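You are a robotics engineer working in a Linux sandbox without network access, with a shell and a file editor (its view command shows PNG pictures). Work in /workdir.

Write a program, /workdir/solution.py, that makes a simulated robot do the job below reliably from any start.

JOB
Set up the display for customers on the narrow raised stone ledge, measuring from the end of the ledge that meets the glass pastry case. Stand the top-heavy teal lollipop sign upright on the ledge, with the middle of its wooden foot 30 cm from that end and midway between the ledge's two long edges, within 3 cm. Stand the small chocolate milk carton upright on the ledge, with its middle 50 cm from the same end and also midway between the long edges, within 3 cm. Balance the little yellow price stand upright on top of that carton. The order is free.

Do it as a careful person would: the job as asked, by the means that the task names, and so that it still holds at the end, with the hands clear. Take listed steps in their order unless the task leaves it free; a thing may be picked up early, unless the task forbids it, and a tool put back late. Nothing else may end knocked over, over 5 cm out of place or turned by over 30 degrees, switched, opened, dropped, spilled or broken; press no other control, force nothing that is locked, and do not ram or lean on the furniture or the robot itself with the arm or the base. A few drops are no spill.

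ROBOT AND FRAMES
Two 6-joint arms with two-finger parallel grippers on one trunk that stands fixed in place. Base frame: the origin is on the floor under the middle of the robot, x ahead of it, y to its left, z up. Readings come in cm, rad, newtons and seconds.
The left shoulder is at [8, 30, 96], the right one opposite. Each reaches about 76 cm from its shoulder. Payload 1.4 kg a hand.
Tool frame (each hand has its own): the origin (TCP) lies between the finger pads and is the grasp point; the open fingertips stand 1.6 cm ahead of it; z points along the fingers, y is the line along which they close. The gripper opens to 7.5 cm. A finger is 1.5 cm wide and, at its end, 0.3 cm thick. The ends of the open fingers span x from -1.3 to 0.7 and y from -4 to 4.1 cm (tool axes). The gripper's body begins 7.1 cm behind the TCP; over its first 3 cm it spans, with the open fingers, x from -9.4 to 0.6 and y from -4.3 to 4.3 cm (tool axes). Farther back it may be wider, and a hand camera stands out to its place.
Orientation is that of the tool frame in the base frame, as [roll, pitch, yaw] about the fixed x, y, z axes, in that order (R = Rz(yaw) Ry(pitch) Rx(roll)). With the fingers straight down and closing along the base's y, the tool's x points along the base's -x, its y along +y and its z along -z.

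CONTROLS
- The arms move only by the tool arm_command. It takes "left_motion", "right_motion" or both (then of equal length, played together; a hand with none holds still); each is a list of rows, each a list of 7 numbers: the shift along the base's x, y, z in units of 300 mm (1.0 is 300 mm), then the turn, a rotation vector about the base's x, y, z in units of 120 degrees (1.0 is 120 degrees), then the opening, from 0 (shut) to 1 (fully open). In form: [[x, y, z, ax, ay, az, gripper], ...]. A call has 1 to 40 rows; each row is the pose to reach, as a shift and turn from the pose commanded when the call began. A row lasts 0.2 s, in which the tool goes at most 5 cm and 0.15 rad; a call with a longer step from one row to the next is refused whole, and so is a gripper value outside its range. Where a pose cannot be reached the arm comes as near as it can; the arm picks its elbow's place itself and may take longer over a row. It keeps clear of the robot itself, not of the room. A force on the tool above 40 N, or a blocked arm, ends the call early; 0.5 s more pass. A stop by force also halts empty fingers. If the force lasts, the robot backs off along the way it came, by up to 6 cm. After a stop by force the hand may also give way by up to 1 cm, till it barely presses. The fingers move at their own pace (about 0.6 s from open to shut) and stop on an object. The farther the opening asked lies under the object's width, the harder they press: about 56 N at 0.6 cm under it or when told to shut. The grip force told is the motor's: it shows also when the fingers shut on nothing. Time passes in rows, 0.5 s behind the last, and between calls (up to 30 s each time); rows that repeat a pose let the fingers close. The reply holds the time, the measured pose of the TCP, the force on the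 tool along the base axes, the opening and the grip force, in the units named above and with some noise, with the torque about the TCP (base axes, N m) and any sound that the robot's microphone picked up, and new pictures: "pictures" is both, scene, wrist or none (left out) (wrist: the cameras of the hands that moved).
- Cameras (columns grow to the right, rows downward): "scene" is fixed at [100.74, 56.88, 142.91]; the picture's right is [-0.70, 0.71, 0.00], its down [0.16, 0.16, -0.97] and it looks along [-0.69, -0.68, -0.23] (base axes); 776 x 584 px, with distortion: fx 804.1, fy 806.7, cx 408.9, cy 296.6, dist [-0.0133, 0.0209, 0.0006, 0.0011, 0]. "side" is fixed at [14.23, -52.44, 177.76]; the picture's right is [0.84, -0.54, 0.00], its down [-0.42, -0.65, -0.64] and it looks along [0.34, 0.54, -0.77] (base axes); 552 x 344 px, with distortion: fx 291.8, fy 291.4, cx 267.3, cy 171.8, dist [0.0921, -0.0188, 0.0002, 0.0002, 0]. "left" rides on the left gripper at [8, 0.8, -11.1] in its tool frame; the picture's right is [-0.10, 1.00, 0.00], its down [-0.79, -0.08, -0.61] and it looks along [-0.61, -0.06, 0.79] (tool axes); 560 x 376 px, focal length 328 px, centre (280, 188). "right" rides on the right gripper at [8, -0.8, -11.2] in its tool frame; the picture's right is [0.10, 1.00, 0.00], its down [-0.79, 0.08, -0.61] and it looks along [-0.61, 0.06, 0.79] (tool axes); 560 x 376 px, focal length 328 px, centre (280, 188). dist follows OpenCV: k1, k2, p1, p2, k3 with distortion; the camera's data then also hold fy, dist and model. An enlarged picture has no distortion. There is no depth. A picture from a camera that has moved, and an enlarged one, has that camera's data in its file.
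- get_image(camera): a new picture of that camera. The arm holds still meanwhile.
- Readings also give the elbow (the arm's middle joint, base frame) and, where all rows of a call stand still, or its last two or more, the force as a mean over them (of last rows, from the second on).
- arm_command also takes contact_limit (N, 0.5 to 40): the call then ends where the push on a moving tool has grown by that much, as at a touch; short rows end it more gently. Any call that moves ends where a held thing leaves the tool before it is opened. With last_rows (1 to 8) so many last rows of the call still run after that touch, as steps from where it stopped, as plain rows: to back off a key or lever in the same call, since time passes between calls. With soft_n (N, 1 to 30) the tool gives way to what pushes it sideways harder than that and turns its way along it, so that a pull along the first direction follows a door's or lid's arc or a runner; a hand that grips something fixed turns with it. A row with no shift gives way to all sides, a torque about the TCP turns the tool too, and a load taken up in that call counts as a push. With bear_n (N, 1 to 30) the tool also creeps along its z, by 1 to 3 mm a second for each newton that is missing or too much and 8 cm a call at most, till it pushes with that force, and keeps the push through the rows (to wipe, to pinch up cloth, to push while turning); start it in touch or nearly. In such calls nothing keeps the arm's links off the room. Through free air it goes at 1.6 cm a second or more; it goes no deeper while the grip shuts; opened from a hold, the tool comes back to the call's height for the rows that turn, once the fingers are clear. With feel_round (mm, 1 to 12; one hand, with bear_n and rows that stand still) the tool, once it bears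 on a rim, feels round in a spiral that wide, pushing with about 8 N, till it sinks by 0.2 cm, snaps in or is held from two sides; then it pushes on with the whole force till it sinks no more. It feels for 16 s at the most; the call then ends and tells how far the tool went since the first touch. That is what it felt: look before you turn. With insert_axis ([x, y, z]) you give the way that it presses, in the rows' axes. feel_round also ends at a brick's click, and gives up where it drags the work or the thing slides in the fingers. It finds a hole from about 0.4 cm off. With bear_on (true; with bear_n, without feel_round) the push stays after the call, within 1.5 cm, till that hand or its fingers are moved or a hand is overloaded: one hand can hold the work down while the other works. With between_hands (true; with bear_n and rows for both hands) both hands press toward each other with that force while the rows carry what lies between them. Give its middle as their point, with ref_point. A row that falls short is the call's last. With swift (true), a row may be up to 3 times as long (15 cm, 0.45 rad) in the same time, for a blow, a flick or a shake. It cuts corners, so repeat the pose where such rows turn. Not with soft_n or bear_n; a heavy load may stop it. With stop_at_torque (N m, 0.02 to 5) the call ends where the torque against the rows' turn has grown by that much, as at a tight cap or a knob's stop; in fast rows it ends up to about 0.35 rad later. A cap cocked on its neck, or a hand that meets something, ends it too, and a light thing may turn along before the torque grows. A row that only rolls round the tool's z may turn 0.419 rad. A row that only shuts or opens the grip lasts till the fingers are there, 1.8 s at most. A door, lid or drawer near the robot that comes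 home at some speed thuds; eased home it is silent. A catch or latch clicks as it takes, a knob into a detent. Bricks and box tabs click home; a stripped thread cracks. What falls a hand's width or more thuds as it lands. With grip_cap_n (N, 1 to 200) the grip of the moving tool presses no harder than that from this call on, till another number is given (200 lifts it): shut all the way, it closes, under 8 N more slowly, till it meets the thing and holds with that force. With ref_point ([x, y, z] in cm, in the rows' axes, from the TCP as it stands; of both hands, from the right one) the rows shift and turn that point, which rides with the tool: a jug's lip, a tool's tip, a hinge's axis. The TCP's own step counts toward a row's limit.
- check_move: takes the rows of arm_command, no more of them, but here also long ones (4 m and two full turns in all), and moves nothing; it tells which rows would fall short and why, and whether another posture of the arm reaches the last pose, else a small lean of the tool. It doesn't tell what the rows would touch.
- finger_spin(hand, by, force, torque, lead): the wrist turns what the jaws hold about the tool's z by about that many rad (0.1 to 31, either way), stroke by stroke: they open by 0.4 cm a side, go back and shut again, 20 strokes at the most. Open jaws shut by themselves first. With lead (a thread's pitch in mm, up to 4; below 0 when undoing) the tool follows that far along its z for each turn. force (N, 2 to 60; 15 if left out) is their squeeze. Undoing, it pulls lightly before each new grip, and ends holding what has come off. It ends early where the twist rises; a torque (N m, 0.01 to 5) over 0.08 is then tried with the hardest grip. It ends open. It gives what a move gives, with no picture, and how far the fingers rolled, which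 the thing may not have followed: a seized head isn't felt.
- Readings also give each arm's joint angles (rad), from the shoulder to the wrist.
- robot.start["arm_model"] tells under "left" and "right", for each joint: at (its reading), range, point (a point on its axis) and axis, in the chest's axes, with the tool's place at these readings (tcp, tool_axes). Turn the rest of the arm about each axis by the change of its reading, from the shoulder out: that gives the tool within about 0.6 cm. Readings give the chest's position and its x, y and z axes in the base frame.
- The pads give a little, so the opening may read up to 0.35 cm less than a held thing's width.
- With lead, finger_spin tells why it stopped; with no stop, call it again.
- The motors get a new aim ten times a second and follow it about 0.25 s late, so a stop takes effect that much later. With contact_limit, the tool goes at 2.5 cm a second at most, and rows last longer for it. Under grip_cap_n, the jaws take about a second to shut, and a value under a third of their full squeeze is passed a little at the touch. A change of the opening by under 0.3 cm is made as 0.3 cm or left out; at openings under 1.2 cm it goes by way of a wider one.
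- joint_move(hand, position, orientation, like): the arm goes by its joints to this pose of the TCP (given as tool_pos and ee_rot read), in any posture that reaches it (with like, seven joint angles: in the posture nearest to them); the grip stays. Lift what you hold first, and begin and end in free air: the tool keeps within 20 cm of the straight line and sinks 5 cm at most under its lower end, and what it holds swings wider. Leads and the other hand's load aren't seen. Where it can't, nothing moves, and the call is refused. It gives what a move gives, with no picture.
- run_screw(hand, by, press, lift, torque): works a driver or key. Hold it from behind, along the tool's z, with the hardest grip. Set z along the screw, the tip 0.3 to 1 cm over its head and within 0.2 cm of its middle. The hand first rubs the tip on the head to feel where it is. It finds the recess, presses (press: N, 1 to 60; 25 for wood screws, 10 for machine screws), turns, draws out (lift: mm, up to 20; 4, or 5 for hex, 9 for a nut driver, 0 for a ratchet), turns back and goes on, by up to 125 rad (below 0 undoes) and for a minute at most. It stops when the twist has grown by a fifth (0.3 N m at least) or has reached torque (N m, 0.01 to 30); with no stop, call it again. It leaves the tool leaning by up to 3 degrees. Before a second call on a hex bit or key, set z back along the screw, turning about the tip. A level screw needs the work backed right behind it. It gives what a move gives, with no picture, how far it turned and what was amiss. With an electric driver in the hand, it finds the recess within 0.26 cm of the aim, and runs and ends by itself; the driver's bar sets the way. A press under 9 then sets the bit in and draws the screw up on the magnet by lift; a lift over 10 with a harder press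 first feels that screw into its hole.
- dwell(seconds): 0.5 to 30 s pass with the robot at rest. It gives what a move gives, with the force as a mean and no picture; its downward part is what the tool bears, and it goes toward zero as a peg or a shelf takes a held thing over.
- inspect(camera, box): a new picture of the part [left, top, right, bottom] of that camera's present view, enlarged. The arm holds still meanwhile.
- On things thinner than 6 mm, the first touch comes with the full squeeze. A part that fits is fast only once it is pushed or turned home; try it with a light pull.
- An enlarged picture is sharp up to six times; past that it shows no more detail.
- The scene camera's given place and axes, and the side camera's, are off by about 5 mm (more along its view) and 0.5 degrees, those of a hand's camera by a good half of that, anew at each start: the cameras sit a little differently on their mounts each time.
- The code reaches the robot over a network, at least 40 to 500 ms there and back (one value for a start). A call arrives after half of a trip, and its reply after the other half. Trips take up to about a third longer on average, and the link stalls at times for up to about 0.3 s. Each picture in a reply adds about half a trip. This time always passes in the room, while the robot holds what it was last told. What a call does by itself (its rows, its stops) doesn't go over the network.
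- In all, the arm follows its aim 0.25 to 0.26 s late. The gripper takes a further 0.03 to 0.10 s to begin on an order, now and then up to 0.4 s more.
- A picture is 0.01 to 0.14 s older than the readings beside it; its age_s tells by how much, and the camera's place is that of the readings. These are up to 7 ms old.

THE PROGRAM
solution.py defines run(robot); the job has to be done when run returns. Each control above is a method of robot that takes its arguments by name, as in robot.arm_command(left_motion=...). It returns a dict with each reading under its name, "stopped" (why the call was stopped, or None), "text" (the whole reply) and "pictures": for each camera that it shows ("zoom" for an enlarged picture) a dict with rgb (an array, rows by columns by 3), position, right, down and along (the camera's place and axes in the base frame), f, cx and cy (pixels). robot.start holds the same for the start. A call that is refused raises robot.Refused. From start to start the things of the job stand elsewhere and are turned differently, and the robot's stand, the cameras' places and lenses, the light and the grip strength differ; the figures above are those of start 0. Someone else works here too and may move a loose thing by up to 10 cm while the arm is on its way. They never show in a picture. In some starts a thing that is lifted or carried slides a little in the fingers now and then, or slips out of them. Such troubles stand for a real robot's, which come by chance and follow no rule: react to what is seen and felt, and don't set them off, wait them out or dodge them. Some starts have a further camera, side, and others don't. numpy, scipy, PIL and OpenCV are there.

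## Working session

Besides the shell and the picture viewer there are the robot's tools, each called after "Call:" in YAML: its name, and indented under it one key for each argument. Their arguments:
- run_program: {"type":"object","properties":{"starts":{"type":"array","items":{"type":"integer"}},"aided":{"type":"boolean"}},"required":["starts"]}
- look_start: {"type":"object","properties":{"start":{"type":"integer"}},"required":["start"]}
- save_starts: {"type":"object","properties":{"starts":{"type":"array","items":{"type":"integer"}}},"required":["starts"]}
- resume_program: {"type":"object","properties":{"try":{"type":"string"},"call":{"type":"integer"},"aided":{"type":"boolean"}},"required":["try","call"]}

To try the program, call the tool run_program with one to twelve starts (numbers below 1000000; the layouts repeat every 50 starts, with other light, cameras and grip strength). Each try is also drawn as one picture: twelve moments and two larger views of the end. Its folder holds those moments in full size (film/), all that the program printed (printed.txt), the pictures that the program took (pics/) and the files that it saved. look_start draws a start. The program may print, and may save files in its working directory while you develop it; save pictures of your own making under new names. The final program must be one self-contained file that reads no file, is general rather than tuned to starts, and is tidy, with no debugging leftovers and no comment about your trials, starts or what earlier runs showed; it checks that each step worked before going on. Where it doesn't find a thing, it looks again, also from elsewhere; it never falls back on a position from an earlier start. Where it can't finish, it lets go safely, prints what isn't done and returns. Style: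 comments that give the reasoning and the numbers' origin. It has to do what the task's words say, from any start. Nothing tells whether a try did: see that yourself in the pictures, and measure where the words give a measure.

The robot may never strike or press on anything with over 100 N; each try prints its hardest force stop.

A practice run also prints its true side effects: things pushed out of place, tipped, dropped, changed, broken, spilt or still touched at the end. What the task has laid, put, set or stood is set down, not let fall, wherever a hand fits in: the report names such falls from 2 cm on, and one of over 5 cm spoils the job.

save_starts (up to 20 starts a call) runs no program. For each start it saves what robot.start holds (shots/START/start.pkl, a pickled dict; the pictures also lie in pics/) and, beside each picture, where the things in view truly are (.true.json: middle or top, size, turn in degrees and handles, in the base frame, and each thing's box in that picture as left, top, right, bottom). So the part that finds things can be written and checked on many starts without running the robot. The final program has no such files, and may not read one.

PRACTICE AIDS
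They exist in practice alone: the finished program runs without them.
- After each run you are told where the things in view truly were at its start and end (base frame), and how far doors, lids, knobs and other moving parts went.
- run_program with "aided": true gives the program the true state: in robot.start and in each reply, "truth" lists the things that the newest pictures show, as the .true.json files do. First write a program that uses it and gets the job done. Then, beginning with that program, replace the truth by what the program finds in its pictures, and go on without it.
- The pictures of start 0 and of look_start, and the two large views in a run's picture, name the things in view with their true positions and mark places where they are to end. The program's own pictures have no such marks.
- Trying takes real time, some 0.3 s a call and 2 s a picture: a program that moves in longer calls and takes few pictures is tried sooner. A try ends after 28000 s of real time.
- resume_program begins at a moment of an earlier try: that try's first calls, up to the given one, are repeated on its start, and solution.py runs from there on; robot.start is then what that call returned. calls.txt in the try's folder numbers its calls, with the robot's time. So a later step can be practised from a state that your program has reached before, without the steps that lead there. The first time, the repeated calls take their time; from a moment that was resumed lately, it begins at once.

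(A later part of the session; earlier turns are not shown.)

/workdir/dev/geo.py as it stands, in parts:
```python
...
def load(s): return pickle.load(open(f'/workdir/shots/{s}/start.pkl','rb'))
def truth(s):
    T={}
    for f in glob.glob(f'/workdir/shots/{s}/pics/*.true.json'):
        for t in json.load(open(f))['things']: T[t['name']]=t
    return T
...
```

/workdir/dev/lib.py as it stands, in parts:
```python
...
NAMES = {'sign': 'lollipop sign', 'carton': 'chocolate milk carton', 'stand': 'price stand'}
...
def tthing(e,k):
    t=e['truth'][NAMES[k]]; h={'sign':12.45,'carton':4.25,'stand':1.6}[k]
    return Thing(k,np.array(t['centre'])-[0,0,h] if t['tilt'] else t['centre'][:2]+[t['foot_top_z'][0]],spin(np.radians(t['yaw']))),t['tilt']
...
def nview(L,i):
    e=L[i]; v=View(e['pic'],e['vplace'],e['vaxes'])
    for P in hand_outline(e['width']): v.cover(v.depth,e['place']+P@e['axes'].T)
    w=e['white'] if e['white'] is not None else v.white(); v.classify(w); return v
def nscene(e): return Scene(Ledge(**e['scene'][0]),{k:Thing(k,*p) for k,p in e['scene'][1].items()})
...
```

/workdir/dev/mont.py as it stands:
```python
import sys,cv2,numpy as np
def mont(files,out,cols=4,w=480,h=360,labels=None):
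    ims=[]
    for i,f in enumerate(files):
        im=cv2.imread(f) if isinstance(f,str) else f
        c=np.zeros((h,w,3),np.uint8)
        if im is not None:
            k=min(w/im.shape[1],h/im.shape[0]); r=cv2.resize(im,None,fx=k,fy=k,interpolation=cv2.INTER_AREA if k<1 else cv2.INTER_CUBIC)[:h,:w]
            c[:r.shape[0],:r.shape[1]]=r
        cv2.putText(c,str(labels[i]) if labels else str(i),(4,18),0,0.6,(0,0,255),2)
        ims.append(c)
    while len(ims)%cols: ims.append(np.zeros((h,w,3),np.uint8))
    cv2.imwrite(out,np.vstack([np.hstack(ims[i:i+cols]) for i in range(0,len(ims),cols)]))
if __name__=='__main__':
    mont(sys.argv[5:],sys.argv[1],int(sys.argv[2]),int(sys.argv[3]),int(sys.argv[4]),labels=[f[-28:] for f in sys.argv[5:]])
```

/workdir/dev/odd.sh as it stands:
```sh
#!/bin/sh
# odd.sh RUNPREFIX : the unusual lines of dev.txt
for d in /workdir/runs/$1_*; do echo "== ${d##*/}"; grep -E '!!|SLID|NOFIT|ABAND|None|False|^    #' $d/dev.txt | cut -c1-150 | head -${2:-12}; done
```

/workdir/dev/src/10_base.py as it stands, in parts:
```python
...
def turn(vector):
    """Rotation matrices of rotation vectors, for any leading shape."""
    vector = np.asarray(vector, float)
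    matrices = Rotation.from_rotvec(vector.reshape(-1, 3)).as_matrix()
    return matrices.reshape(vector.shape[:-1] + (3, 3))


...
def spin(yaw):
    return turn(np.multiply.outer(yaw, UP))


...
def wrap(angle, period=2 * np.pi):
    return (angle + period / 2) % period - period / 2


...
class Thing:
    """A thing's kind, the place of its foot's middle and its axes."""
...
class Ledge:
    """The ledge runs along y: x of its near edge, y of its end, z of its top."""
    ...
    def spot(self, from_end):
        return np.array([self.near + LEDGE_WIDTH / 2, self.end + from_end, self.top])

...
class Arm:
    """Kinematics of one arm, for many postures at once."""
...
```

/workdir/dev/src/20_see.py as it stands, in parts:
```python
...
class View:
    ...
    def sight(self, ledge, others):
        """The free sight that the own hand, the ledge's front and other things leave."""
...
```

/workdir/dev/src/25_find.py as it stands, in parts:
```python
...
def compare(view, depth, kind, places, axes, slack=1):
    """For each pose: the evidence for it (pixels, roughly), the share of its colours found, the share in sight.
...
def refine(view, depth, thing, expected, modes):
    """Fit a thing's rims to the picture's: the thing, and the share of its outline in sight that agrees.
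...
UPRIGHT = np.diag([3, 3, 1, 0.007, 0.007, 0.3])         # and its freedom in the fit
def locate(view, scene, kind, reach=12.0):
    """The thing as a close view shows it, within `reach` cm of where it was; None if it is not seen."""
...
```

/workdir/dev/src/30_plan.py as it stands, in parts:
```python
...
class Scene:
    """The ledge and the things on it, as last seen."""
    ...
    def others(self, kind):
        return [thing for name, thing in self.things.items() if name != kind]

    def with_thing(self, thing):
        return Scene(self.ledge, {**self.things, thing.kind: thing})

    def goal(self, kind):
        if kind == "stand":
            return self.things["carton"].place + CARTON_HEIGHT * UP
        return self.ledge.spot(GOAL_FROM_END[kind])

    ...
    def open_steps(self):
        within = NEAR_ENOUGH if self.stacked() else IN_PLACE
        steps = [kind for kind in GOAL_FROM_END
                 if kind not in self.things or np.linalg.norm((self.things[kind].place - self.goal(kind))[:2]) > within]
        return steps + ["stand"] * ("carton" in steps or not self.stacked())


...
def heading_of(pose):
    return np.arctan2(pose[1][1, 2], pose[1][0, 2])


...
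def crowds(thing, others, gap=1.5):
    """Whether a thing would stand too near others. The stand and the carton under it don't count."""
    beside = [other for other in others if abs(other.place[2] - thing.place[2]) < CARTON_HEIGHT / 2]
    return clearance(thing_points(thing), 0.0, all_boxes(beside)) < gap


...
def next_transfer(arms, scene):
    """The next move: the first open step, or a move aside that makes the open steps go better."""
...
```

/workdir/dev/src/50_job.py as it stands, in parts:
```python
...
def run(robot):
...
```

View /workdir/dev/m1.png

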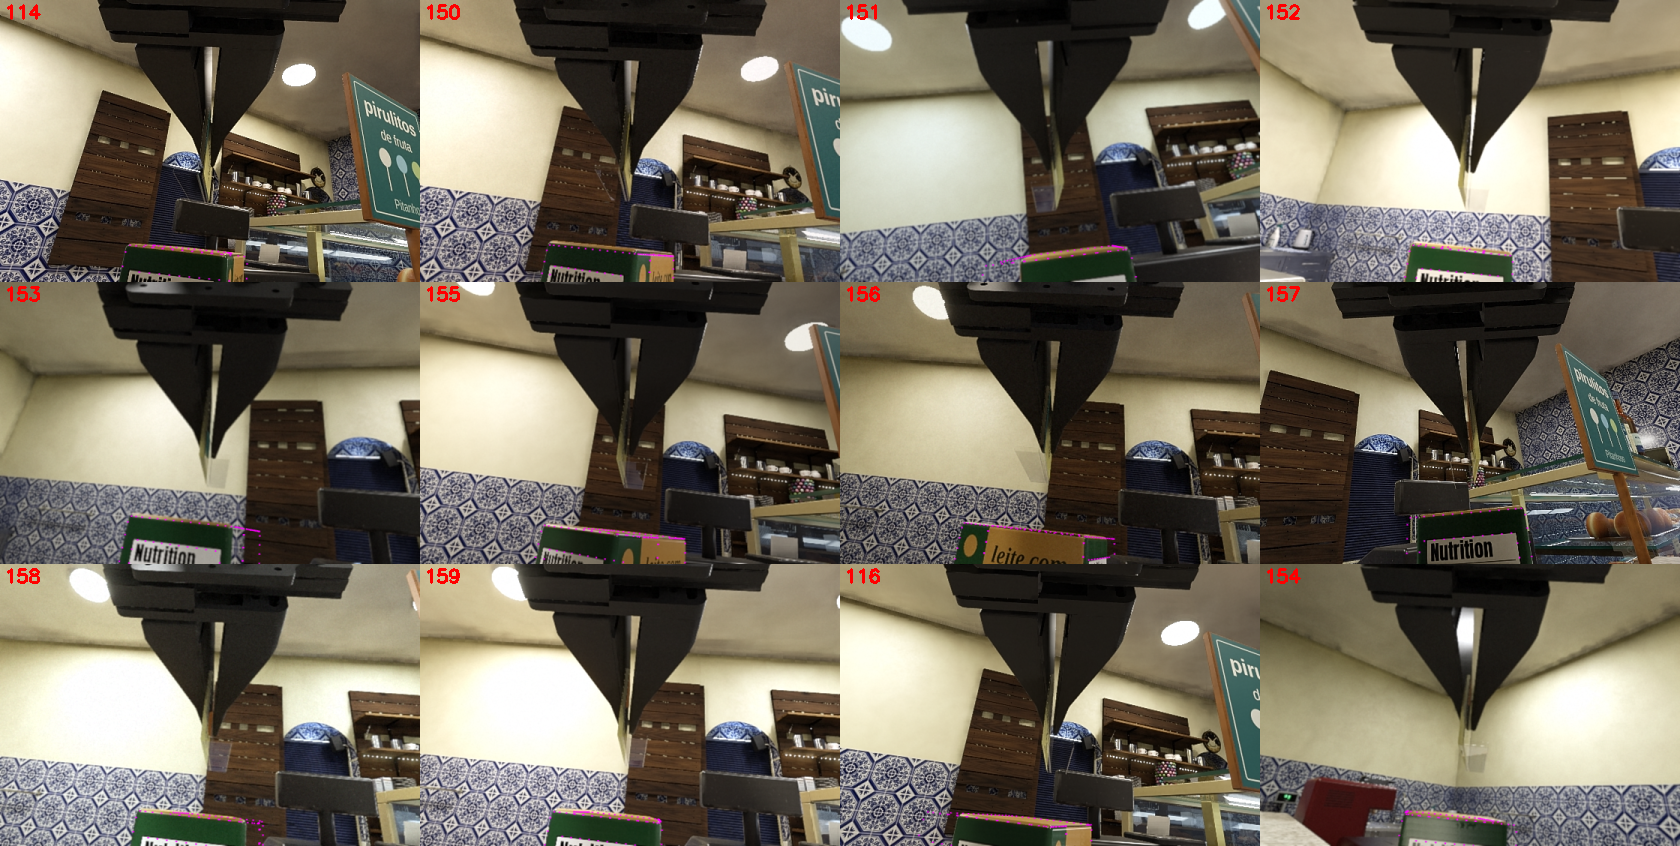

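```bash
cd /workdir/dev; cat > t35.py <<'E'
from lib import *
rows=[]
for f in sorted(glob.glob('/workdir/runs/%s_*/log.pkl'%sys.argv[1])):
    L=pickle.load(open(f,'rb')); run=f.split('/')[-2]
    for i,e in enumerate(L):
        if e['tag']=='stand held' and L[i-1]['tag']=='stand held' and e['place'][2]>115:
            v=nview(L,i); S=nscene(e); c=S.things['carton']; d=v.sight(S.ledge,[])
            o=[]
            for sh in (0,1.5,-1.5,2.5,-2.5,4):
                r=np.random.default_rng(0).uniform(-1,1,(200,6))*[.7,.7,.5,0,0,.06]
                ev,fo,se=compare(v,d,'carton',c.place+[0,sh,0]+r[:,:3],turn(r[:,3:])@c.axes,3); j=ev.argmax(); o.append(fo[j])
            rows.append(o); print(run[-7:],np.array(o),round(float(compare(v,d,'carton',c.place[None],c.axes[None],3)[2][0]),2))
E
python3 t35.py '01[567]'
```

```text
tart108 [0.98 0.85 0.84 0.65 0.67 0.21] 0.35
tart111 [1.   1.   0.87 0.83 0.84 0.61] 0.35
tart112 [1.   0.86 0.85 0.65 0.44 0.2 ] 0.35
tart113 [1.   0.87 0.83 0.64 0.38 0.27] 0.37
tart115 [1.   0.85 0.84 0.65 0.64 0.21] 0.36
tart116 [1.   0.87 0.99 0.69 0.98 0.24] 0.34
tart117 [0.98 0.82 0.82 0.6  0.48 0.24] 0.34
tart118 [1.   0.77 0.9  0.66 0.87 0.38] 0.23
tart119 [0.99 0.83 0.83 0.63 0.83 0.18] 0.33
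tart114 [0.99 0.65 0.91 0.65 0.79 0.27] 0.33
tart150 [0.94 0.9  0.94 0.64 0.78 0.11] 0.27
tart151 [1.   0.84 0.87 0.71 0.76 0.  ] 0.36
tart152 [1.   0.76 0.85 0.63 0.52 0.4 ] 0.34
tart153 [1.   0.92 0.84 0.63 0.52 0.54] 0.34
tart155 [0.99 0.82 0.92 0.43 0.84 0.13] 0.24
tart156 [0.95 0.68 0.81 0.53 0.57 0.3 ] 0.2
tart157 [1.   0.86 0.84 0.67 0.84 0.28] 0.39
tart158 [1.   0.85 0.85 0.64 0.67 0.23] 0.37
tart159 [0.98 0.86 0.92 0.65 0.56 0.2 ] 0.36
tart116 [0.97 0.9  0.96 0.68 0.92 0.29] 0.29
tart154 [0.78 0.63 0.64 0.48 0.58 0.39] 0.35
tart160 [1.   0.82 0.85 0.65 0.71 0.22] 0.35
tart161 [0.89 0.88 0.86 0.87 0.74 0.85] 0.35
tart162 [1.   0.82 0.83 0.63 0.5  0.23] 0.33
tart163 [0.97 0.82 0.97 0.65 0.98 0.23] 0.34
tart164 [1.   0.65 0.85 0.58 0.82 0.19] 0.39
tart165 [1.   0.65 0.85 0.65 0.63 0.18] 0.36
tart166 [0.97 0.88 0.84 0.45 0.7  0.27] 0.23
tart167 [0.96 0.87 0.84 0.63 0.7  0.27] 0.27
tart168 [0.82 0.82 0.84 0.68 0.63 0.36] 0.2
tart169 [1.   0.67 0.83 0.66 0.48 0.25] 0.34
```

```bash
cd /workdir/dev; cat > tplan2.py <<'E'
from lib import *
d=load(0); arms={h:Arm(d['arm_model'][h],np.array(d['chest position'])) for h in('right','left')}
def layout(s):
    r=np.random.default_rng(s); L=Ledge(r.choice([39.25,44.25,44.25,49.25,49.25,49.25])+r.normal()*.5,r.choice([-63.75,-58.75,-53.75,-48.75]),104.5)
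    while 1:
        S=Scene(L,{k:Thing(k,L.spot(r.uniform(*y))+[r.uniform(*x),0,0],spin(-np.pi/2 if k=='sign' else r.uniform(-np.pi,np.pi))) for k,x,y in (('sign',(-2.5,3.5),(36,50)),('carton',(-4.2,2.5),(62,89)),('stand',(-2.5,3),(55,74)))})
        if not any(crowds(t,S.others(t.kind),1.5) for t in S.things.values()): return S
def desc(S): L=S.ledge; return f'L{L.near+7:.0f},{L.end:.0f} '+' '.join(f'{k[:2]}({t.place[0]-L.near-7:.1f},{t.place[1]-L.end:.0f},{np.degrees(wrap(t.yaw,np.pi)):.0f})' for k,t in S.things.items())
if __name__=='__main__':
  for s in eval(sys.argv[1]):
    S=layout(s); L=S.ledge; out=f'{s:3d} {desc(S)} '; t0=time.time(); worst=0
    for it in range(8):
        if not S.open_steps(): break
        p=next_transfer(arms,S)
        if p is None: out+='NONE'; break
        aside=np.linalg.norm(p.result.place-S.goal(p.kind))>.5; worst=max(worst,p.cost)
        out+=f'| {p.kind[:2]}{"*%d,%d"%(round(p.result.place[0]-L.near-7),round(p.result.place[1]-L.end)) if aside else ""} {p.hand[0]} c{p.cost:.1f} '+(f'sl{np.degrees(wrap(p.held.yaw-S.things[p.kind].yaw,np.pi)):.0f} az{np.degrees(heading_of(p.pick)):.0f}>{np.degrees(heading_of(p.put)):.0f} ' if p.kind!='sign' else '')+f'd{np.degrees(-np.arcsin(p.pick[1][2,2])):.0f} up{p.way[0][0][2]-p.pick[0][2]:.0f} '
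        S=S.with_thing(p.result)
    else: out+='LOOP'
    print(out,f'T{time.time()-t0:.0f}','HARD'*int(worst>7),flush=True)
E
python3 - <<'E'
from lib import *
for k in NAMES.values():
    print(k,sorted(round(truth(s)[k]['centre'][0]-truth(s)["customers' ledge"]['top'][0],1) for s in range(20)))
E
export OMP_NUM_THREADS=1; nohup python3 tplan2.py 'range(0,80)' > q0.txt 2>&1 &
OMP_NUM_THREADS=1 nohup python3 tplan2.py 'range(80,160)' > q1.txt 2>&1 &
```

```text
lollipop sign [-1.9, -1.8, -1.6, -1.2, -1.2, -1.2, -1.1, -0.9, -0.7, -0.4, 0.5, 0.5, 1.0, 2.0, 2.0, 2.0, 2.2, 2.4, 2.7, 4.7]
chocolate milk carton [-4.2, -2.9, -2.5, -1.5, -1.3, -0.8, -0.8, -0.8, -0.7, -0.3, 0.0, 0.1, 0.3, 0.7, 0.9, 1.1, 1.2, 1.4, 1.7, 2.0]
price stand [-2.1, -1.1, -1.0, -0.8, -0.8, -0.8, -0.7, -0.3, -0.2, -0.1, 0.0, 0.5, 0.8, 1.0, 1.1, 1.3, 1.8, 2.2, 2.6, 2.7]
```

Call:
run_program:
  starts: [200,201,202,203,205,207,208,209,212,214]
  aided: true

```text
start 200: the program ran to its end; ended at 357 s after 209 calls; force stops 0; side effects: none; picture: runs/019_start200/film.png
truly, at the start (base frame, cm): lollipop sign middle [50.0, -18.2, 116.9], turned -90.0 degrees; customers' ledge top [51.2, 36.2, 104.5], turned -90.0 degrees; chocolate milk carton middle [51.3, 14.8, 108.7], turned 113.0 degrees; price stand middle [51.1, 0.5, 106.1], turned 92.0 degrees; tumbler middle [65.0, 21.0, 94.6], turned -90.0 degrees; espresso cup middle [70.5, 31.0, 92.8], turned 10.0 degrees; steel milk jug middle [65.5, 9.5, 95.5], turned 0.0 degrees
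truly, at the end (base frame, cm): lollipop sign middle [51.4, -28.7, 116.9], turned -90.0 degrees; customers' ledge top [51.2, 36.2, 104.5], turned -90.0 degrees; chocolate milk carton middle [51.2, -8.3, 108.7], turned 140.0 degrees; price stand middle [51.7, -7.5, 114.6], turned 20.0 degrees
While moving the stand: the right arm stopped in row 2 (right hand): the held thing left the tool; the commanded pose is now the measured one.
The sign, the carton and the price stand are in place.

start 201: the program ran to its end; ended at 307 s after 193 calls; force stops 0; side effects: none; picture: runs/019_start201/film.png
truly, at the start (base frame, cm): lollipop sign middle [60.9, -0.3, 116.9], turned -90.0 degrees; customers' ledge top [56.2, 46.2, 104.5], turned -90.0 degrees; chocolate milk carton middle [55.9, 22.6, 108.7], turned 8.0 degrees; price stand middle [58.8, 17.2, 106.1], turned 21.0 degrees; tumbler middle [70.0, 31.0, 94.6], turned -90.0 degrees; steel milk jug middle [70.5, 19.5, 95.5], turned 0.0 degrees; sugar pourer middle [68.5, 8.5, 96.7], turned -90.0 degrees
truly, at the end (base frame, cm): lollipop sign middle [57.4, -18.9, 117.0], turned -90.0 degrees; customers' ledge top [56.2, 46.2, 104.5], turned -90.0 degrees; chocolate milk carton middle [56.5, 0.0, 108.7], turned 0.0 degrees; price stand middle [56.5, 0.6, 114.6], turned 0.0 degrees
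The sign, the carton and the price stand are in place.

start 202: the program ran to its end; ended at 259 s after 190 calls; force stops 0; side effects: none; picture: runs/019_start202/film.png
truly, at the start (base frame, cm): lollipop sign middle [50.1, -20.0, 116.9], turned -90.0 degrees; customers' ledge top [51.2, 36.2, 104.5], turned -90.0 degrees; chocolate milk carton middle [47.0, 18.7, 108.7], turned 38.0 degrees; price stand middle [50.2, -0.2, 106.1], turned 179.0 degrees; tumbler middle [65.0, 21.0, 94.6], turned -90.0 degrees; espresso cup middle [70.5, 31.0, 92.8], turned 10.0 degrees; steel milk jug middle [65.5, 9.5, 95.5], turned 0.0 degrees
truly, at the end (base frame, cm): lollipop sign middle [51.8, -28.9, 116.9], turned -91.0 degrees; customers' ledge top [51.2, 36.2, 104.5], turned -90.0 degrees; chocolate milk carton middle [51.5, -8.6, 108.7], turned 31.0 degrees; price stand middle [51.9, -9.2, 114.6], turned -150.0 degrees
The sign, the carton and the price stand are in place.

start 203: the program ran to its end; ended at 261 s after 181 calls; force stops 0; side effects: none; picture: runs/019_start203/film.png
truly, at the start (base frame, cm): lollipop sign middle [48.4, -9.9, 116.9], turned -90.0 degrees; customers' ledge top [46.2, 41.2, 104.5], turned -90.0 degrees; chocolate milk carton middle [43.7, 10.0, 108.7], turned -127.0 degrees; price stand middle [45.5, 2.6, 106.1], turned -175.0 degrees; sandwich press plug middle [52.3, 48.0, 97.5], turned 90.0 degrees; tumbler middle [60.0, 26.0, 94.6], turned -90.0 degrees; steel milk jug middle [60.5, 14.5, 95.5], turned 0.0 degrees; espresso cup middle [65.5, 36.0, 92.8], turned 10.0 degrees; sugar pourer middle [58.5, 3.5, 96.7], turned -90.0 degrees
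truly, at the end (base frame, cm): lollipop sign middle [46.6, -23.6, 117.0], turned -94.0 degrees; customers' ledge top [46.2, 41.2, 104.5], turned -90.0 degrees; chocolate milk carton middle [46.5, -3.1, 108.7], turned -130.0 degrees; price stand middle [46.6, -3.3, 114.6], turned -139.0 degrees; sandwich press plug middle [52.3, 48.0, 97.5], turned 90.0 degrees; tumbler middle [60.0, 26.0, 94.6], turned -90.0 degrees; steel milk jug middle [60.5, 14.5, 95.5], turned 0.0 degrees
The sign, the carton and the price stand are in place.

start 205: the program ran to its end; ended at 316 s after 183 calls; force stops 0; side effects: none; picture: runs/019_start205/film.png
truly, at the start (base frame, cm): lollipop sign middle [53.9, -11.6, 116.9], turned -90.0 degrees; customers' ledge top [51.2, 41.2, 104.5], turned -90.0 degrees; chocolate milk carton middle [52.9, 29.0, 108.7], turned 136.0 degrees; price stand middle [53.4, 7.5, 106.1], turned 104.0 degrees; tumbler middle [65.0, 26.0, 94.6], turned -90.0 degrees; steel milk jug middle [65.5, 14.5, 95.5], turned 0.0 degrees; espresso cup middle [70.5, 36.0, 92.8], turned 10.0 degrees
truly, at the end (base frame, cm): lollipop sign middle [50.1, -23.4, 117.0], turned -90.0 degrees; customers' ledge top [51.2, 41.2, 104.5], turned -90.0 degrees; chocolate milk carton middle [51.2, -3.6, 108.7], turned 140.0 degrees; price stand middle [51.4, -3.6, 114.6], turned 170.0 degrees
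The sign, the carton and the price stand are in place.

start 207: the program ran to its end; ended at 377 s after 220 calls; force stops 0; side effects: none; picture: runs/019_start207/film.png
truly, at the start (base frame, cm): lollipop sign middle [51.7, -4.8, 116.9], turned -90.0 degrees; customers' ledge top [51.2, 46.2, 104.5], turned -90.0 degrees; chocolate milk carton middle [52.1, 25.6, 108.7], turned 126.0 degrees; price stand middle [53.9, 10.0, 106.1], turned -69.0 degrees; tumbler middle [65.0, 31.0, 94.6], turned -90.0 degrees; steel milk jug middle [65.5, 19.5, 95.5], turned 0.0 degrees; espresso cup middle [70.5, 41.0, 92.8], turned 10.0 degrees; sugar pourer middle [63.5, 8.5, 96.7], turned -90.0 degrees
truly, at the end (base frame, cm): lollipop sign middle [51.6, -18.6, 116.9], turned -90.0 degrees; customers' ledge top [51.2, 46.2, 104.5], turned -90.0 degrees; chocolate milk carton middle [51.6, 1.4, 108.7], turned 130.0 degrees; price stand middle [51.8, 2.0, 114.6], turned -40.0 degrees
The sign has slid in the fingers; setting it down to take it afresh.
The sign, the carton and the price stand are in place.

start 208: the program ran to its end; ended at 309 s after 192 calls; force stops 0; side effects: none; picture: runs/019_start208/film.png
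truly, at the start (base frame, cm): lollipop sign middle [56.7, -17.5, 116.9], turned -90.0 degrees; customers' ledge top [56.2, 36.2, 104.5], turned -90.0 degrees; chocolate milk carton middle [55.4, 26.3, 108.7], turned -170.0 degrees; price stand middle [55.4, -0.6, 106.1], turned 139.0 degrees; tumbler middle [70.0, 21.0, 94.6], turned -90.0 degrees; steel milk jug middle [70.5, 9.5, 95.5], turned 0.0 degrees; espresso cup middle [75.5, 31.0, 92.8], turned 10.0 degrees
truly, at the end (base frame, cm): lollipop sign middle [56.6, -29.2, 117.0], turned -90.0 degrees; customers' ledge top [56.2, 36.2, 104.5], turned -90.0 degrees; chocolate milk carton middle [55.9, -8.1, 108.7], turned -180.0 degrees; price stand middle [55.8, -8.8, 114.6], turned -179.0 degrees
The sign, the carton and the price stand are in place.

start 209: the program ran to its end; ended at 286 s after 187 calls; force stops 0; side effects: none; picture: runs/019_start209/film.png
truly, at the start (base frame, cm): lollipop sign middle [49.3, -1.0, 116.9], turned -90.0 degrees; customers' ledge top [51.2, 46.2, 104.5], turned -90.0 degrees; chocolate milk carton middle [53.2, 20.3, 108.7], turned 177.0 degrees; price stand middle [50.1, 11.8, 106.1], turned 149.0 degrees; tumbler middle [65.0, 31.0, 94.6], turned -90.0 degrees; steel milk jug middle [65.5, 19.5, 95.5], turned 0.0 degrees; sugar pourer middle [63.5, 8.5, 96.7], turned -90.0 degrees
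truly, at the end (base frame, cm): lollipop sign middle [51.3, -18.2, 117.0], turned -90.0 degrees; customers' ledge top [51.2, 46.2, 104.5], turned -90.0 degrees; chocolate milk carton middle [51.4, 1.3, 108.7], turned -180.0 degrees; price stand middle [51.4, 1.2, 114.6], turned 180.0 degrees
The sign, the carton and the price stand are in place.

start 212: the program ran to its end; ended at 276 s after 186 calls; force stops 0; side effects: none; picture: runs/019_start212/film.png
truly, at the start (base frame, cm): lollipop sign middle [55.3, -4.6, 116.9], turned -90.0 degrees; customers' ledge top [56.2, 41.2, 104.5], turned -90.0 degrees; chocolate milk carton middle [56.2, 32.7, 108.7], turned -152.0 degrees; price stand middle [55.9, 16.6, 106.1], turned -107.0 degrees; sandwich press plug middle [62.3, 48.0, 97.5], turned 90.0 degrees; tumbler middle [70.0, 26.0, 94.6], turned -90.0 degrees; steel milk jug middle [70.5, 14.5, 95.5], turned 0.0 degrees; sandwich press cord middle [67.2, 53.9, 91.0]; espresso cup middle [75.5, 36.0, 92.8], turned 10.0 degrees
truly, at the end (base frame, cm): lollipop sign middle [56.3, -23.7, 117.0], turned -91.0 degrees; customers' ledge top [56.2, 41.2, 104.5], turned -90.0 degrees; chocolate milk carton middle [56.4, -3.3, 108.7], turned 170.0 degrees; price stand middle [56.0, -3.8, 114.6], turned -180.0 degrees; sandwich press plug middle [62.3, 48.0, 97.5], turned 90.0 degrees
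The sign, the carton and the price stand are in place.

start 214: the program ran to its end; ended at 301 s after 211 calls; force stops 0; side effects: none; picture: runs/019_start214/film.png
truly, at the start (base frame, cm): lollipop sign middle [53.2, -14.2, 116.9], turned -90.0 degrees; customers' ledge top [51.2, 31.2, 104.5], turned -90.0 degrees; chocolate milk carton middle [51.9, 22.8, 108.7], turned 37.0 degrees; price stand middle [52.3, 1.2, 106.1], turned -59.0 degrees; tumbler middle [65.0, 16.0, 94.6], turned -90.0 degrees; espresso cup middle [70.5, 26.0, 92.8], turned 10.0 degrees; sugar pourer middle [63.5, -6.5, 96.7], turned -90.0 degrees
truly, at the end (base frame, cm): lollipop sign middle [50.5, -34.0, 117.0], turned -90.0 degrees; customers' ledge top [51.2, 31.2, 104.5], turned -90.0 degrees; chocolate milk carton middle [51.2, -14.1, 108.7], turned 20.0 degrees; price stand middle [51.5, -13.3, 114.6], turned 10.0 degrees
While moving the carton: the left arm stopped in row 9 (left hand): the held thing left the tool; the commanded pose is now the measured one.
The sign, the carton and the price stand are in place.
```

```bash
cd /workdir/dev; ./odd.sh 019; grep -A14 -E '^stand\*' ../runs/019_start200/dev.txt | cut -c1-170 | head -30; grep -A9 -E '^carton' ../runs/019_start214/dev.txt | cut -c1-170 | head -12; wc -l q0.txt q1.txt; grep -hE 'HARD|NONE|LOOP|Error' q0.txt q1.txt | cut -c1-330
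```

```text
== 019_start200
    !! stand pre stopped in row 2 (right hand): the held thing left the tool; the commanded pose is now the measured one
== 019_start201
  pre#17 None [58.8,17.2,106.1] y21 t0
== 019_start202
== 019_start203
  held#27 w3.99 [46.1,-2.7,108.8] y-129 t0 (0.1,-0.9,-0.5)-1 SLID (-0.0,-0.1,-4.3) tilt 2 fit (0.1,-0.9,-0.5)-0 t2 
  pre#33 None [46.6,-13.9,106.1] y-160 t0
== 019_start205
    #5 stand look: stand None None
  APPROACH ABANDONED
== 019_start207
  held#10 w0.88 [51.4,-4.7,117.0] y-89 t0 (1.2,-0.8,0.8)-1 SLID (-0.2,-0.1,-2.2) tilt 1 fit (1.2,-0.8,0.8)-0 t1 
    !! sign look left hand out of reach, approached as far as the arm can: row 6 (row 6: the arm can't take that pose from this posture; short by 1.1 
== 019_start208
    #38 stand look: stand (-2.0,-1.8,0.3) (-2.5,-2.3,0.5)5
== 019_start209
    #39 stand look: stand (-1.9,-1.6,0.3) (-2.4,-1.6,0.5)6
== 019_start212
  pre#32 None [56.3,-14.2,106.1] y-170 t0
    !! carton look right hand out of reach, approached as far as the arm can: row 4 (row 4: the arm can't take that pose from this posture; short by 0
== 019_start214
    !! carton held stopped in row 9 (left hand): the held thing left the tool; the commanded pose is now the measured one
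    #26 carton look: carton (0.1,5.8,-0.1) (0.0,0.3,-0.0)-0
    #46 carton look: carton None None
stand* r c7.2 w0.2 op7.5 az32>20 dip14 up2.5 t127
  pre#16 (-0.1,-0.2,0.7) [51.1,0.5,106.1] y92 t0
    !! stand pre stopped in row 2 (right hand): the held thing left the tool; the commanded pose is now the measured one
  look#17-18 st r (0.6,-0.2,0.0)-0 off (-0.0,0.0,-0.2)  [51.4,1.1,106.1] y83 t0
  look#19-19 si r (0.1,-0.1,0.0)0 off (-0.2,0.0,0.0)  [51.4,-28.7,116.9] y-90 t0
  look#20-21 st r (0.7,0.3,0.0)-0 off (-0.0,0.0,-0.2)  [51.4,1.1,106.1] y83 t0
stand* r c6.0 w0.2 op7.5 az33>20 dip14 up2.5 t159
  pre#22 (0.0,-0.1,0.7) [51.4,1.1,106.1] y83 t0
  grip 0.17 9.2 True
  held#23 w0.17 [52.2,1.8,108.1] y33 t1 (0.9,0.2,0.3)-0   
  held#24 w0.17 [50.2,-18.5,109.1] y20 t1 (1.0,-0.2,0.2)-0   
  down 1.72 1.28 0.85 0.57 0.28 0.18 0.19 0.2 True 0.17
  look#25-26 st r (0.2,-1.1,0.0)-1 off (-0.1,0.0,-0.1)  [50.4,-18.5,106.1] y20 t0
  look#27-28 st l (0.0,-1.1,0.0)-2 off (0.6,-1.4,-0.5)  [50.4,-18.5,106.1] y20 t0
  look#29-29 ca l (0.0,-0.6,0.0)1 off (0.5,-1.4,0.1)  [51.3,14.8,108.7] y113 t0
carton l c0.3 w4.0 op7.5 az-66>-40 dip31 up2.5 t222
  pre#30 (0.3,0.1,-0.2) [51.3,14.8,108.7] y113 t0
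  grip 4.03 9.4 True
  held#31 w3.99 [48.4,15.0,111.4] y115 t0 (-0.1,-0.9,0.0)-0  fit (0.1,-1.1,-0.0)-0 t3 
  held#32 w3.99 [47.7,-7.9,110.7] y138 t2 (0.1,-0.6,0.2)0  fit (0.4,-0.8,0.1)-1 t3 
  down 1.37 0.65 0.42 0.34 0.33 0.29 True 3.99
carton l c0.8 w4.0 op7.5 az37>-20 dip17 up2.5 t144
  pre#24 (-0.0,0.1,0.1) [51.9,22.8,108.7] y37 t0
  grip 4.04 6.6 True
  held#25 w3.99 [52.0,22.7,111.2] y36 t1 (-0.1,0.4,0.2)0  fit (0.1,0.6,0.2)0 t1 
    !! carton held stopped in row 9 (left hand): the held thing left the tool; the commanded pose is now the measured one
    #26 carton look: carton (0.1,5.8,-0.1) (0.0,0.3,-0.0)-0
  look#26-27 ca l (0.0,0.2,0.0)-1 off (-0.7,-0.1,0.2)  [51.9,16.5,108.7] y22 t0
  look#28-29 st r (-0.5,-0.4,0.0)0 off (0.1,0.0,-0.1)  [51.3,-23.1,106.1] y-20 t0
  look#30-30 ca r (0.0,0.3,0.0)1 off (0.3,0.0,-0.0)  [51.9,16.5,108.7] y22 t0
carton r c0.2 w4.0 op7.5 az23>20 dip10 up2.5 t190
  pre#31 (-0.0,-0.3,0.2) [51.9,16.5,108.7] y22 t0
  grip 3.99 12.0 True
   80 q0.txt
   80 q1.txt
  160 total
 56 L51,-54 si(1.8,50,-90) ca(-2.6,77,38) st(0.7,62,-86) | si r c0.1 d11 up2 | st*0,40 l c7.3 sl60 az-26>-10 d14 up2 | ca r c0.2 sl0 az38>30 d10 up2 | st r c0.7 sl0 az-10>30 d14 up11  T45 HARD
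 62 L51,-54 si(-0.8,47,-90) ca(2.0,81,5) st(2.0,72,85) | si r c0.1 d11 up2 | st*0,40 r c7.3 sl-60 az25>10 d14 up2 | ca l c0.1 sl0 az5>-10 d31 up2 | st r c0.9 sl-10 az0>0 d14 up11  T37 HARD
 70 L56,-59 si(3.3,41,-90) ca(-1.1,82,75) st(1.8,55,84) | si r c0.3 d11 up2 | st*0,40 r c7.2 sl-60 az24>10 d14 up2 | ca l c1.6 sl0 az-15>-20 d17 up2 | st r c1.2 sl-10 az0>0 d14 up11  T35 HARD
 74 L51,-49 si(1.5,45,-90) ca(-0.7,77,1) st(2.8,69,-80) | si r c0.1 d11 up2 | ca*0,82 l c0.2 sl0 az1>0 d31 up2 | st*0,40 l c7.2 sl60 az-20>-10 d14 up2 | ca l c0.0 sl0 az0>0 d31 up2 | st r c0.6 sl0 az-10>0 d14 up11  T73 HARD
 87 L56,-54 si(0.4,38,-90) ca(-2.9,74,14) st(1.5,65,-72) | si r c0.1 d11 up2 | ca l c8.2 sl0 az14>0 d17 up6 | st l c4.7 sl40 az-32>-30 d20 up11  T62 HARD
 95 L51,-54 si(1.5,46,-90) ca(-4.0,73,30) st(1.9,73,-81) | si r c0.1 d11 up2 | ca r c8.2 sl0 az30>30 d10 up6 | st l c6.0 sl50 az-31>-50 d20 up11  T81 HARD
102 L52,-64 si(-0.7,48,-90) ca(-1.1,80,-39) st(3.0,66,87) | si r c0.1 d11 up2 | ca*-1,80 l c0.2 sl0 az-39>-10 d31 up2 | ca l c0.2 sl0 az-10>-20 d17 up2 | st r c7.2 sl-60 az27>30 d20 up11  T49 HARD
132 L56,-64 si(2.8,46,-90) ca(-0.1,85,14) st(2.8,73,-75) | si r c0.1 d11 up2 | st*3,73 l c10.3 sl60 az-15>-10 d20 up2 | st*0,40 r c1.8 sl20 az10>10 d14 up2 | ca l c0.4 sl0 az14>-20 d10 up2 | st r c1.0 sl-10 az0>-10 d14 up11  T113 HARD
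135 L51,-54 si(3.4,49,-90) ca(-3.0,68,-33) st(2.3,65,32) | si r c0.7 d11 up2 | ca l c8.0 sl0 az-33>-30 d31 up6 | st l c1.1 sl-10 az22>-20 d14 up11  T20 HARD
151 L56,-59 si(3.5,36,-90) ca(-2.8,70,6) st(-0.9,59,-81) | si r c0.9 d11 up2 | st*0,40 r c7.3 sl-60 az39>10 d14 up2 | ca r c0.2 sl0 az6>10 d10 up2 | st r c0.9 sl-10 az0>0 d14 up11  T42 HARD
154 L51,-54 si(-1.3,39,-90) ca(-3.7,86,9) st(2.4,72,79) | si r c0.1 d11 up2 | st*0,40 l c7.2 sl-50 az29>-10 d20 up2 | ca l c0.1 sl0 az9>-10 d31 up2 | st r c0.5 sl0 az-10>-10 d14 up11  T37 HARD
```

```bash
cd /workdir/dev; grep -B4 -A6 ABAND ../runs/019_start205/dev.txt | cut -c1-150; tail -6 ../runs/019_start214/dev.txt | cut -c1-150; n=$(grep -B1 ABAND ../runs/019_start205/dev.txt | head -1 | sed 's/.*#\([0-9]*\).*/\1/'); python3 t18.py "[('019_start205',5),('019_start205',$n),('019_start214',46),('019_start214',47)]"
```

```text
  look#13-14 st l (1.5,0.2,0.0)0 off (0.9,0.0,-0.5)  [53.4,7.5,106.1] y104 t0
  look#15-15 ca l (1.9,0.6,0.0)-8 off (-0.3,0.0,0.6)  [52.9,29.0,108.7] y136 t0
carton* l c1.7 w6.0 op7.5 az38>0 dip31 up2.5 t118
  pre#16 (-1.8,0.6,0.9) [52.9,29.0,108.7] y136 t0
  APPROACH ABANDONED
  look#17-17 si l (1.1,0.1,-0.0)0 off (0.8,-0.2,-0.6)  [50.1,-23.4,117.0] y-90 t0
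  look#18-19 st l (1.6,0.3,0.0)1 off (0.9,-0.2,-0.5)  [53.4,7.5,106.1] y104 t0
stand* l c6.6 w0.2 op7.5 az-25>-20 dip20 up2.5 t158
  pre#20 (0.8,-0.6,-0.4) [53.4,7.5,106.1] y104 t0
  grip 0.12 30.8 True
  held#21 w0.12 [55.1,5.9,108.2] y155 t0 (0.9,0.8,0.1)-0   
  look#42-43 st r (0.1,-0.6,0.0)0 off (0.3,0.0,-0.1) noedge [51.5,-13.3,114.6] y10 t0
  look#44-45 st r (0.1,-0.7,0.0)0 off (0.3,0.0,-0.1) noedge [51.5,-13.3,114.6] y10 t0
    #46 carton look: carton None None
  look#46-47 ca r (0.1,0.5,0.0)7 off (0.0,0.0,0.2)  [51.2,-14.1,108.7] y20 t0
  look#48-48 si r (0.1,-0.2,-0.0)0 off (0.2,0.0,-0.0)  [50.5,-34.0,117.0] y-90 t0
clock 300.9 cpu 44
205 5 stand look found None | truth [ 0.   0.2 -0. ] -0 [-1259.87     0.29     1.  ] m0.04 | before [0.7 0.3 0. ]
205 16 carton pre found [ 0.1 -0.1  0.9] 1 [9599.32    0.75    1.  ] m0.83 | truth [ 0.1 -0.1 -0.5] 1 [4743.61    0.63    0.99] m0.62 | before [1.9 0.6 0. ]
214 46 carton look found None | truth [ 0.1  0.  -0.3] -0 [-628.43    0.45    0.99] m0.38 | before [-0.  0.  0.]
214 47 carton look found [ 0.3  0.5 -0.3] 7 [4792.67    0.85    0.98] m0.62 | truth [ 0.3  0.5 -0.3] 7 [4746.51    0.85    0.98] m0.62 | before [-0.  0.  0.]
```

View /workdir/dev/m1.png

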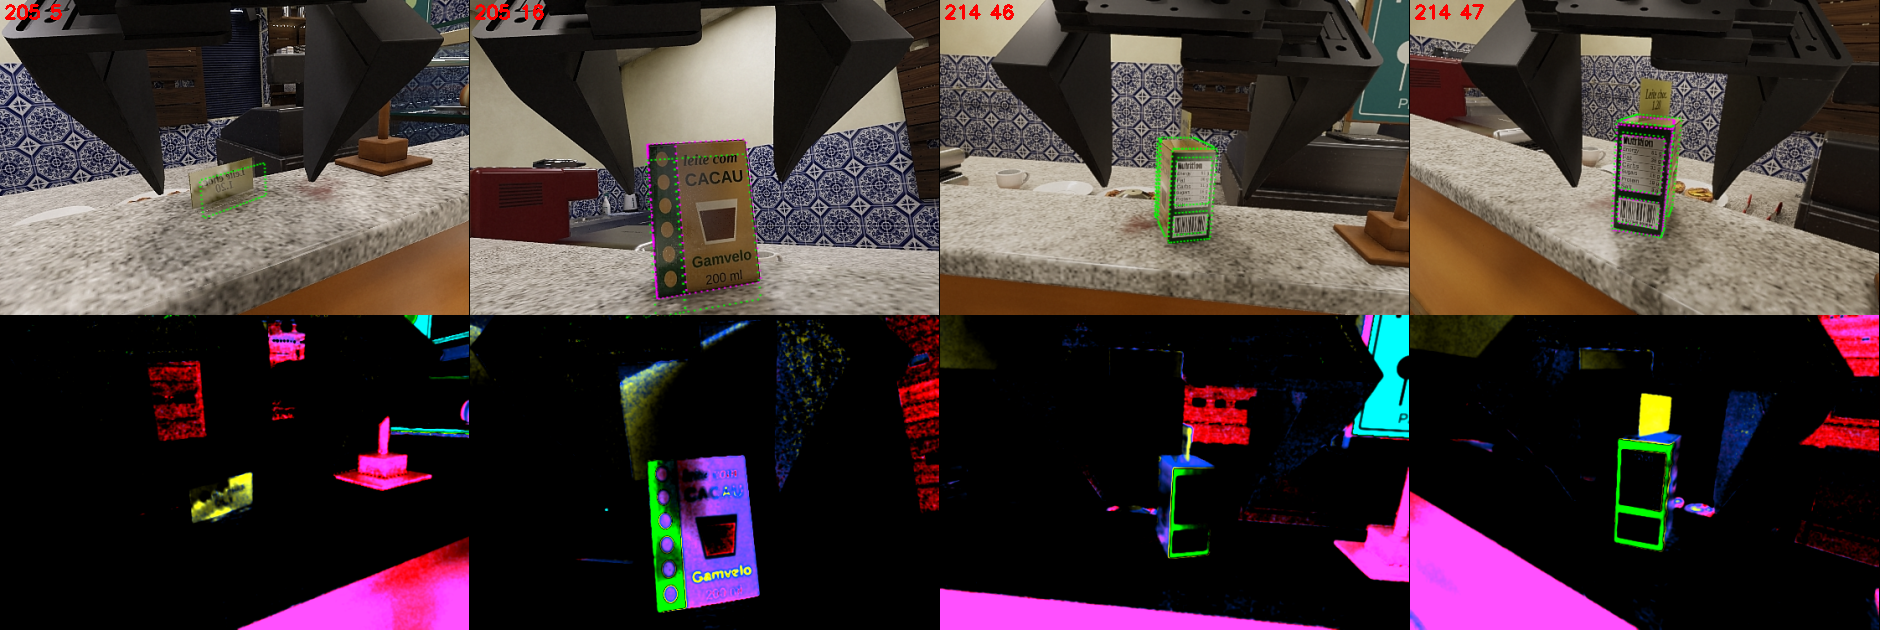

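```bash
cd /workdir/dev; cat > t36.py <<'E'
from lib import *
import lib
# all carton looks: found vs truth-initialised
pat=sys.argv[1]; rows=[]; bad=[]
for f in sorted(glob.glob('/workdir/runs/%s_*/log.pkl'%pat)):
    L=pickle.load(open(f,'rb')); run=f.split('/')[-2]
    for i,e in enumerate(L[:50]):
        if e['tag']!='carton look': continue
        v=nview(L,i); S=nscene(e); T=tthing(e,'carton')[0]; d=v.sight(S.ledge,S.others('carton'))
        r=locate(v,S,'carton')
        if r is None: print(run,i,None); continue
        ye=np.degrees(wrap(r.yaw-T.yaw,np.pi)); m=refine(v,d,r,r,UPRIGHT)[1]; rows.append([ye,m,*(r.place-T.place)])
        if abs(ye)>4: bad.append((run,i)); print(run,i,round(ye),round(m,2),(r.place-T.place).round(1),'view-yaw',round(np.degrees(wrap(np.arctan2(*(T.place-v.place)[1::-1])-T.yaw,np.pi))))
rows=np.array(rows); print(len(rows),rows.mean(0),rows.std(0),np.abs(rows).max(0)); print(bad)
E
OMP_NUM_THREADS=1 python3 t36.py '017' > a0.txt & OMP_NUM_THREADS=1 python3 t36.py '019'; wait; cat a0.txt
```

```text
019_start202 23 10 0.7 [-0.3  0.2  0.3] view-yaw 15
019_start205 15 -8 0.58 [ 3.   0.6 -1.1] view-yaw 74
019_start214 46 None
019_start214 47 7 0.62 [ 0.3  0.5 -0.3] view-yaw 12
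57 [ 0.33  0.56  0.33 -0.11 -0.12] [2.13 0.06 0.68 0.52 0.32] [10.16  0.7   3.02  1.27  1.12]
[('019_start202', 23), ('019_start205', 15), ('019_start214', 47)]
017_start116 23 8 0.51 [ 0.2 -0.6 -0.4] view-yaw 17
017_start163 4 6 0.4 [ 0.8  0.4 -0. ] view-yaw 16
017_start166 23 12 0.54 [-0.5 -0.3 -0.4] view-yaw 18
63 [ 0.41  0.58  0.42 -0.13 -0.03] [2.14 0.08 0.73 0.41 0.3 ] [11.65  0.95  1.93  0.9   0.97]
[('017_start116', 23), ('017_start163', 4), ('017_start166', 23)]
```

```bash
cd /workdir/dev; python3 t18.py "[('019_start202', 23), ('019_start205', 15), ('019_start214', 47),('017_start116', 23), ('017_start163', 4), ('017_start166', 23)]" c
```

```text
202 23 carton look found [-0.3  0.2  0.4] 10 [5541.31    0.92    1.  ] m0.70 | truth [-0.  -0.4  0.4] -0 [4588.86    0.78    1.  ] m0.50 | before [-0.3 -0.2  0. ]
205 15 carton look found [ 3.   0.6 -1.1] -8 [5620.46    0.88    1.  ] m0.58 | truth [ 0.7  0.9 -0.2] -0 [1707.51    0.6     1.  ] m0.18 | before [ 1.2 -0.1  0. ]
214 47 carton look found [ 0.3  0.5 -0.3] 7 [4792.67    0.85    0.98] m0.62 | truth [ 0.3  0.5 -0.3] 7 [4746.51    0.85    0.98] m0.62 | before [-0.  0.  0.]
116 23 carton look found [ 0.4 -0.6 -0.4] 11 [2027.74    0.71    1.  ] m0.51 | truth [-0.2 -0.8 -0.2] -2 [1102.61    0.59    1.  ] m0.47 | before [-0.2  0.7  0. ]
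163 4 carton look found [0.8 0.4 0. ] 6 [3402.71    0.8     1.  ] m0.40 | truth [0.4 0.1 0.2] 1 [3813.22    0.8     1.  ] m0.54 | before [0.4 0.1 0. ]
166 23 carton look found [-0.5 -0.3 -0.3] 12 [2278.2     0.74    1.  ] m0.54 | truth [-1.2 -0.3 -0.2] 0 [832.6    0.57   1.  ] m0.40 | before [-1.4  0.6  0. ]
```

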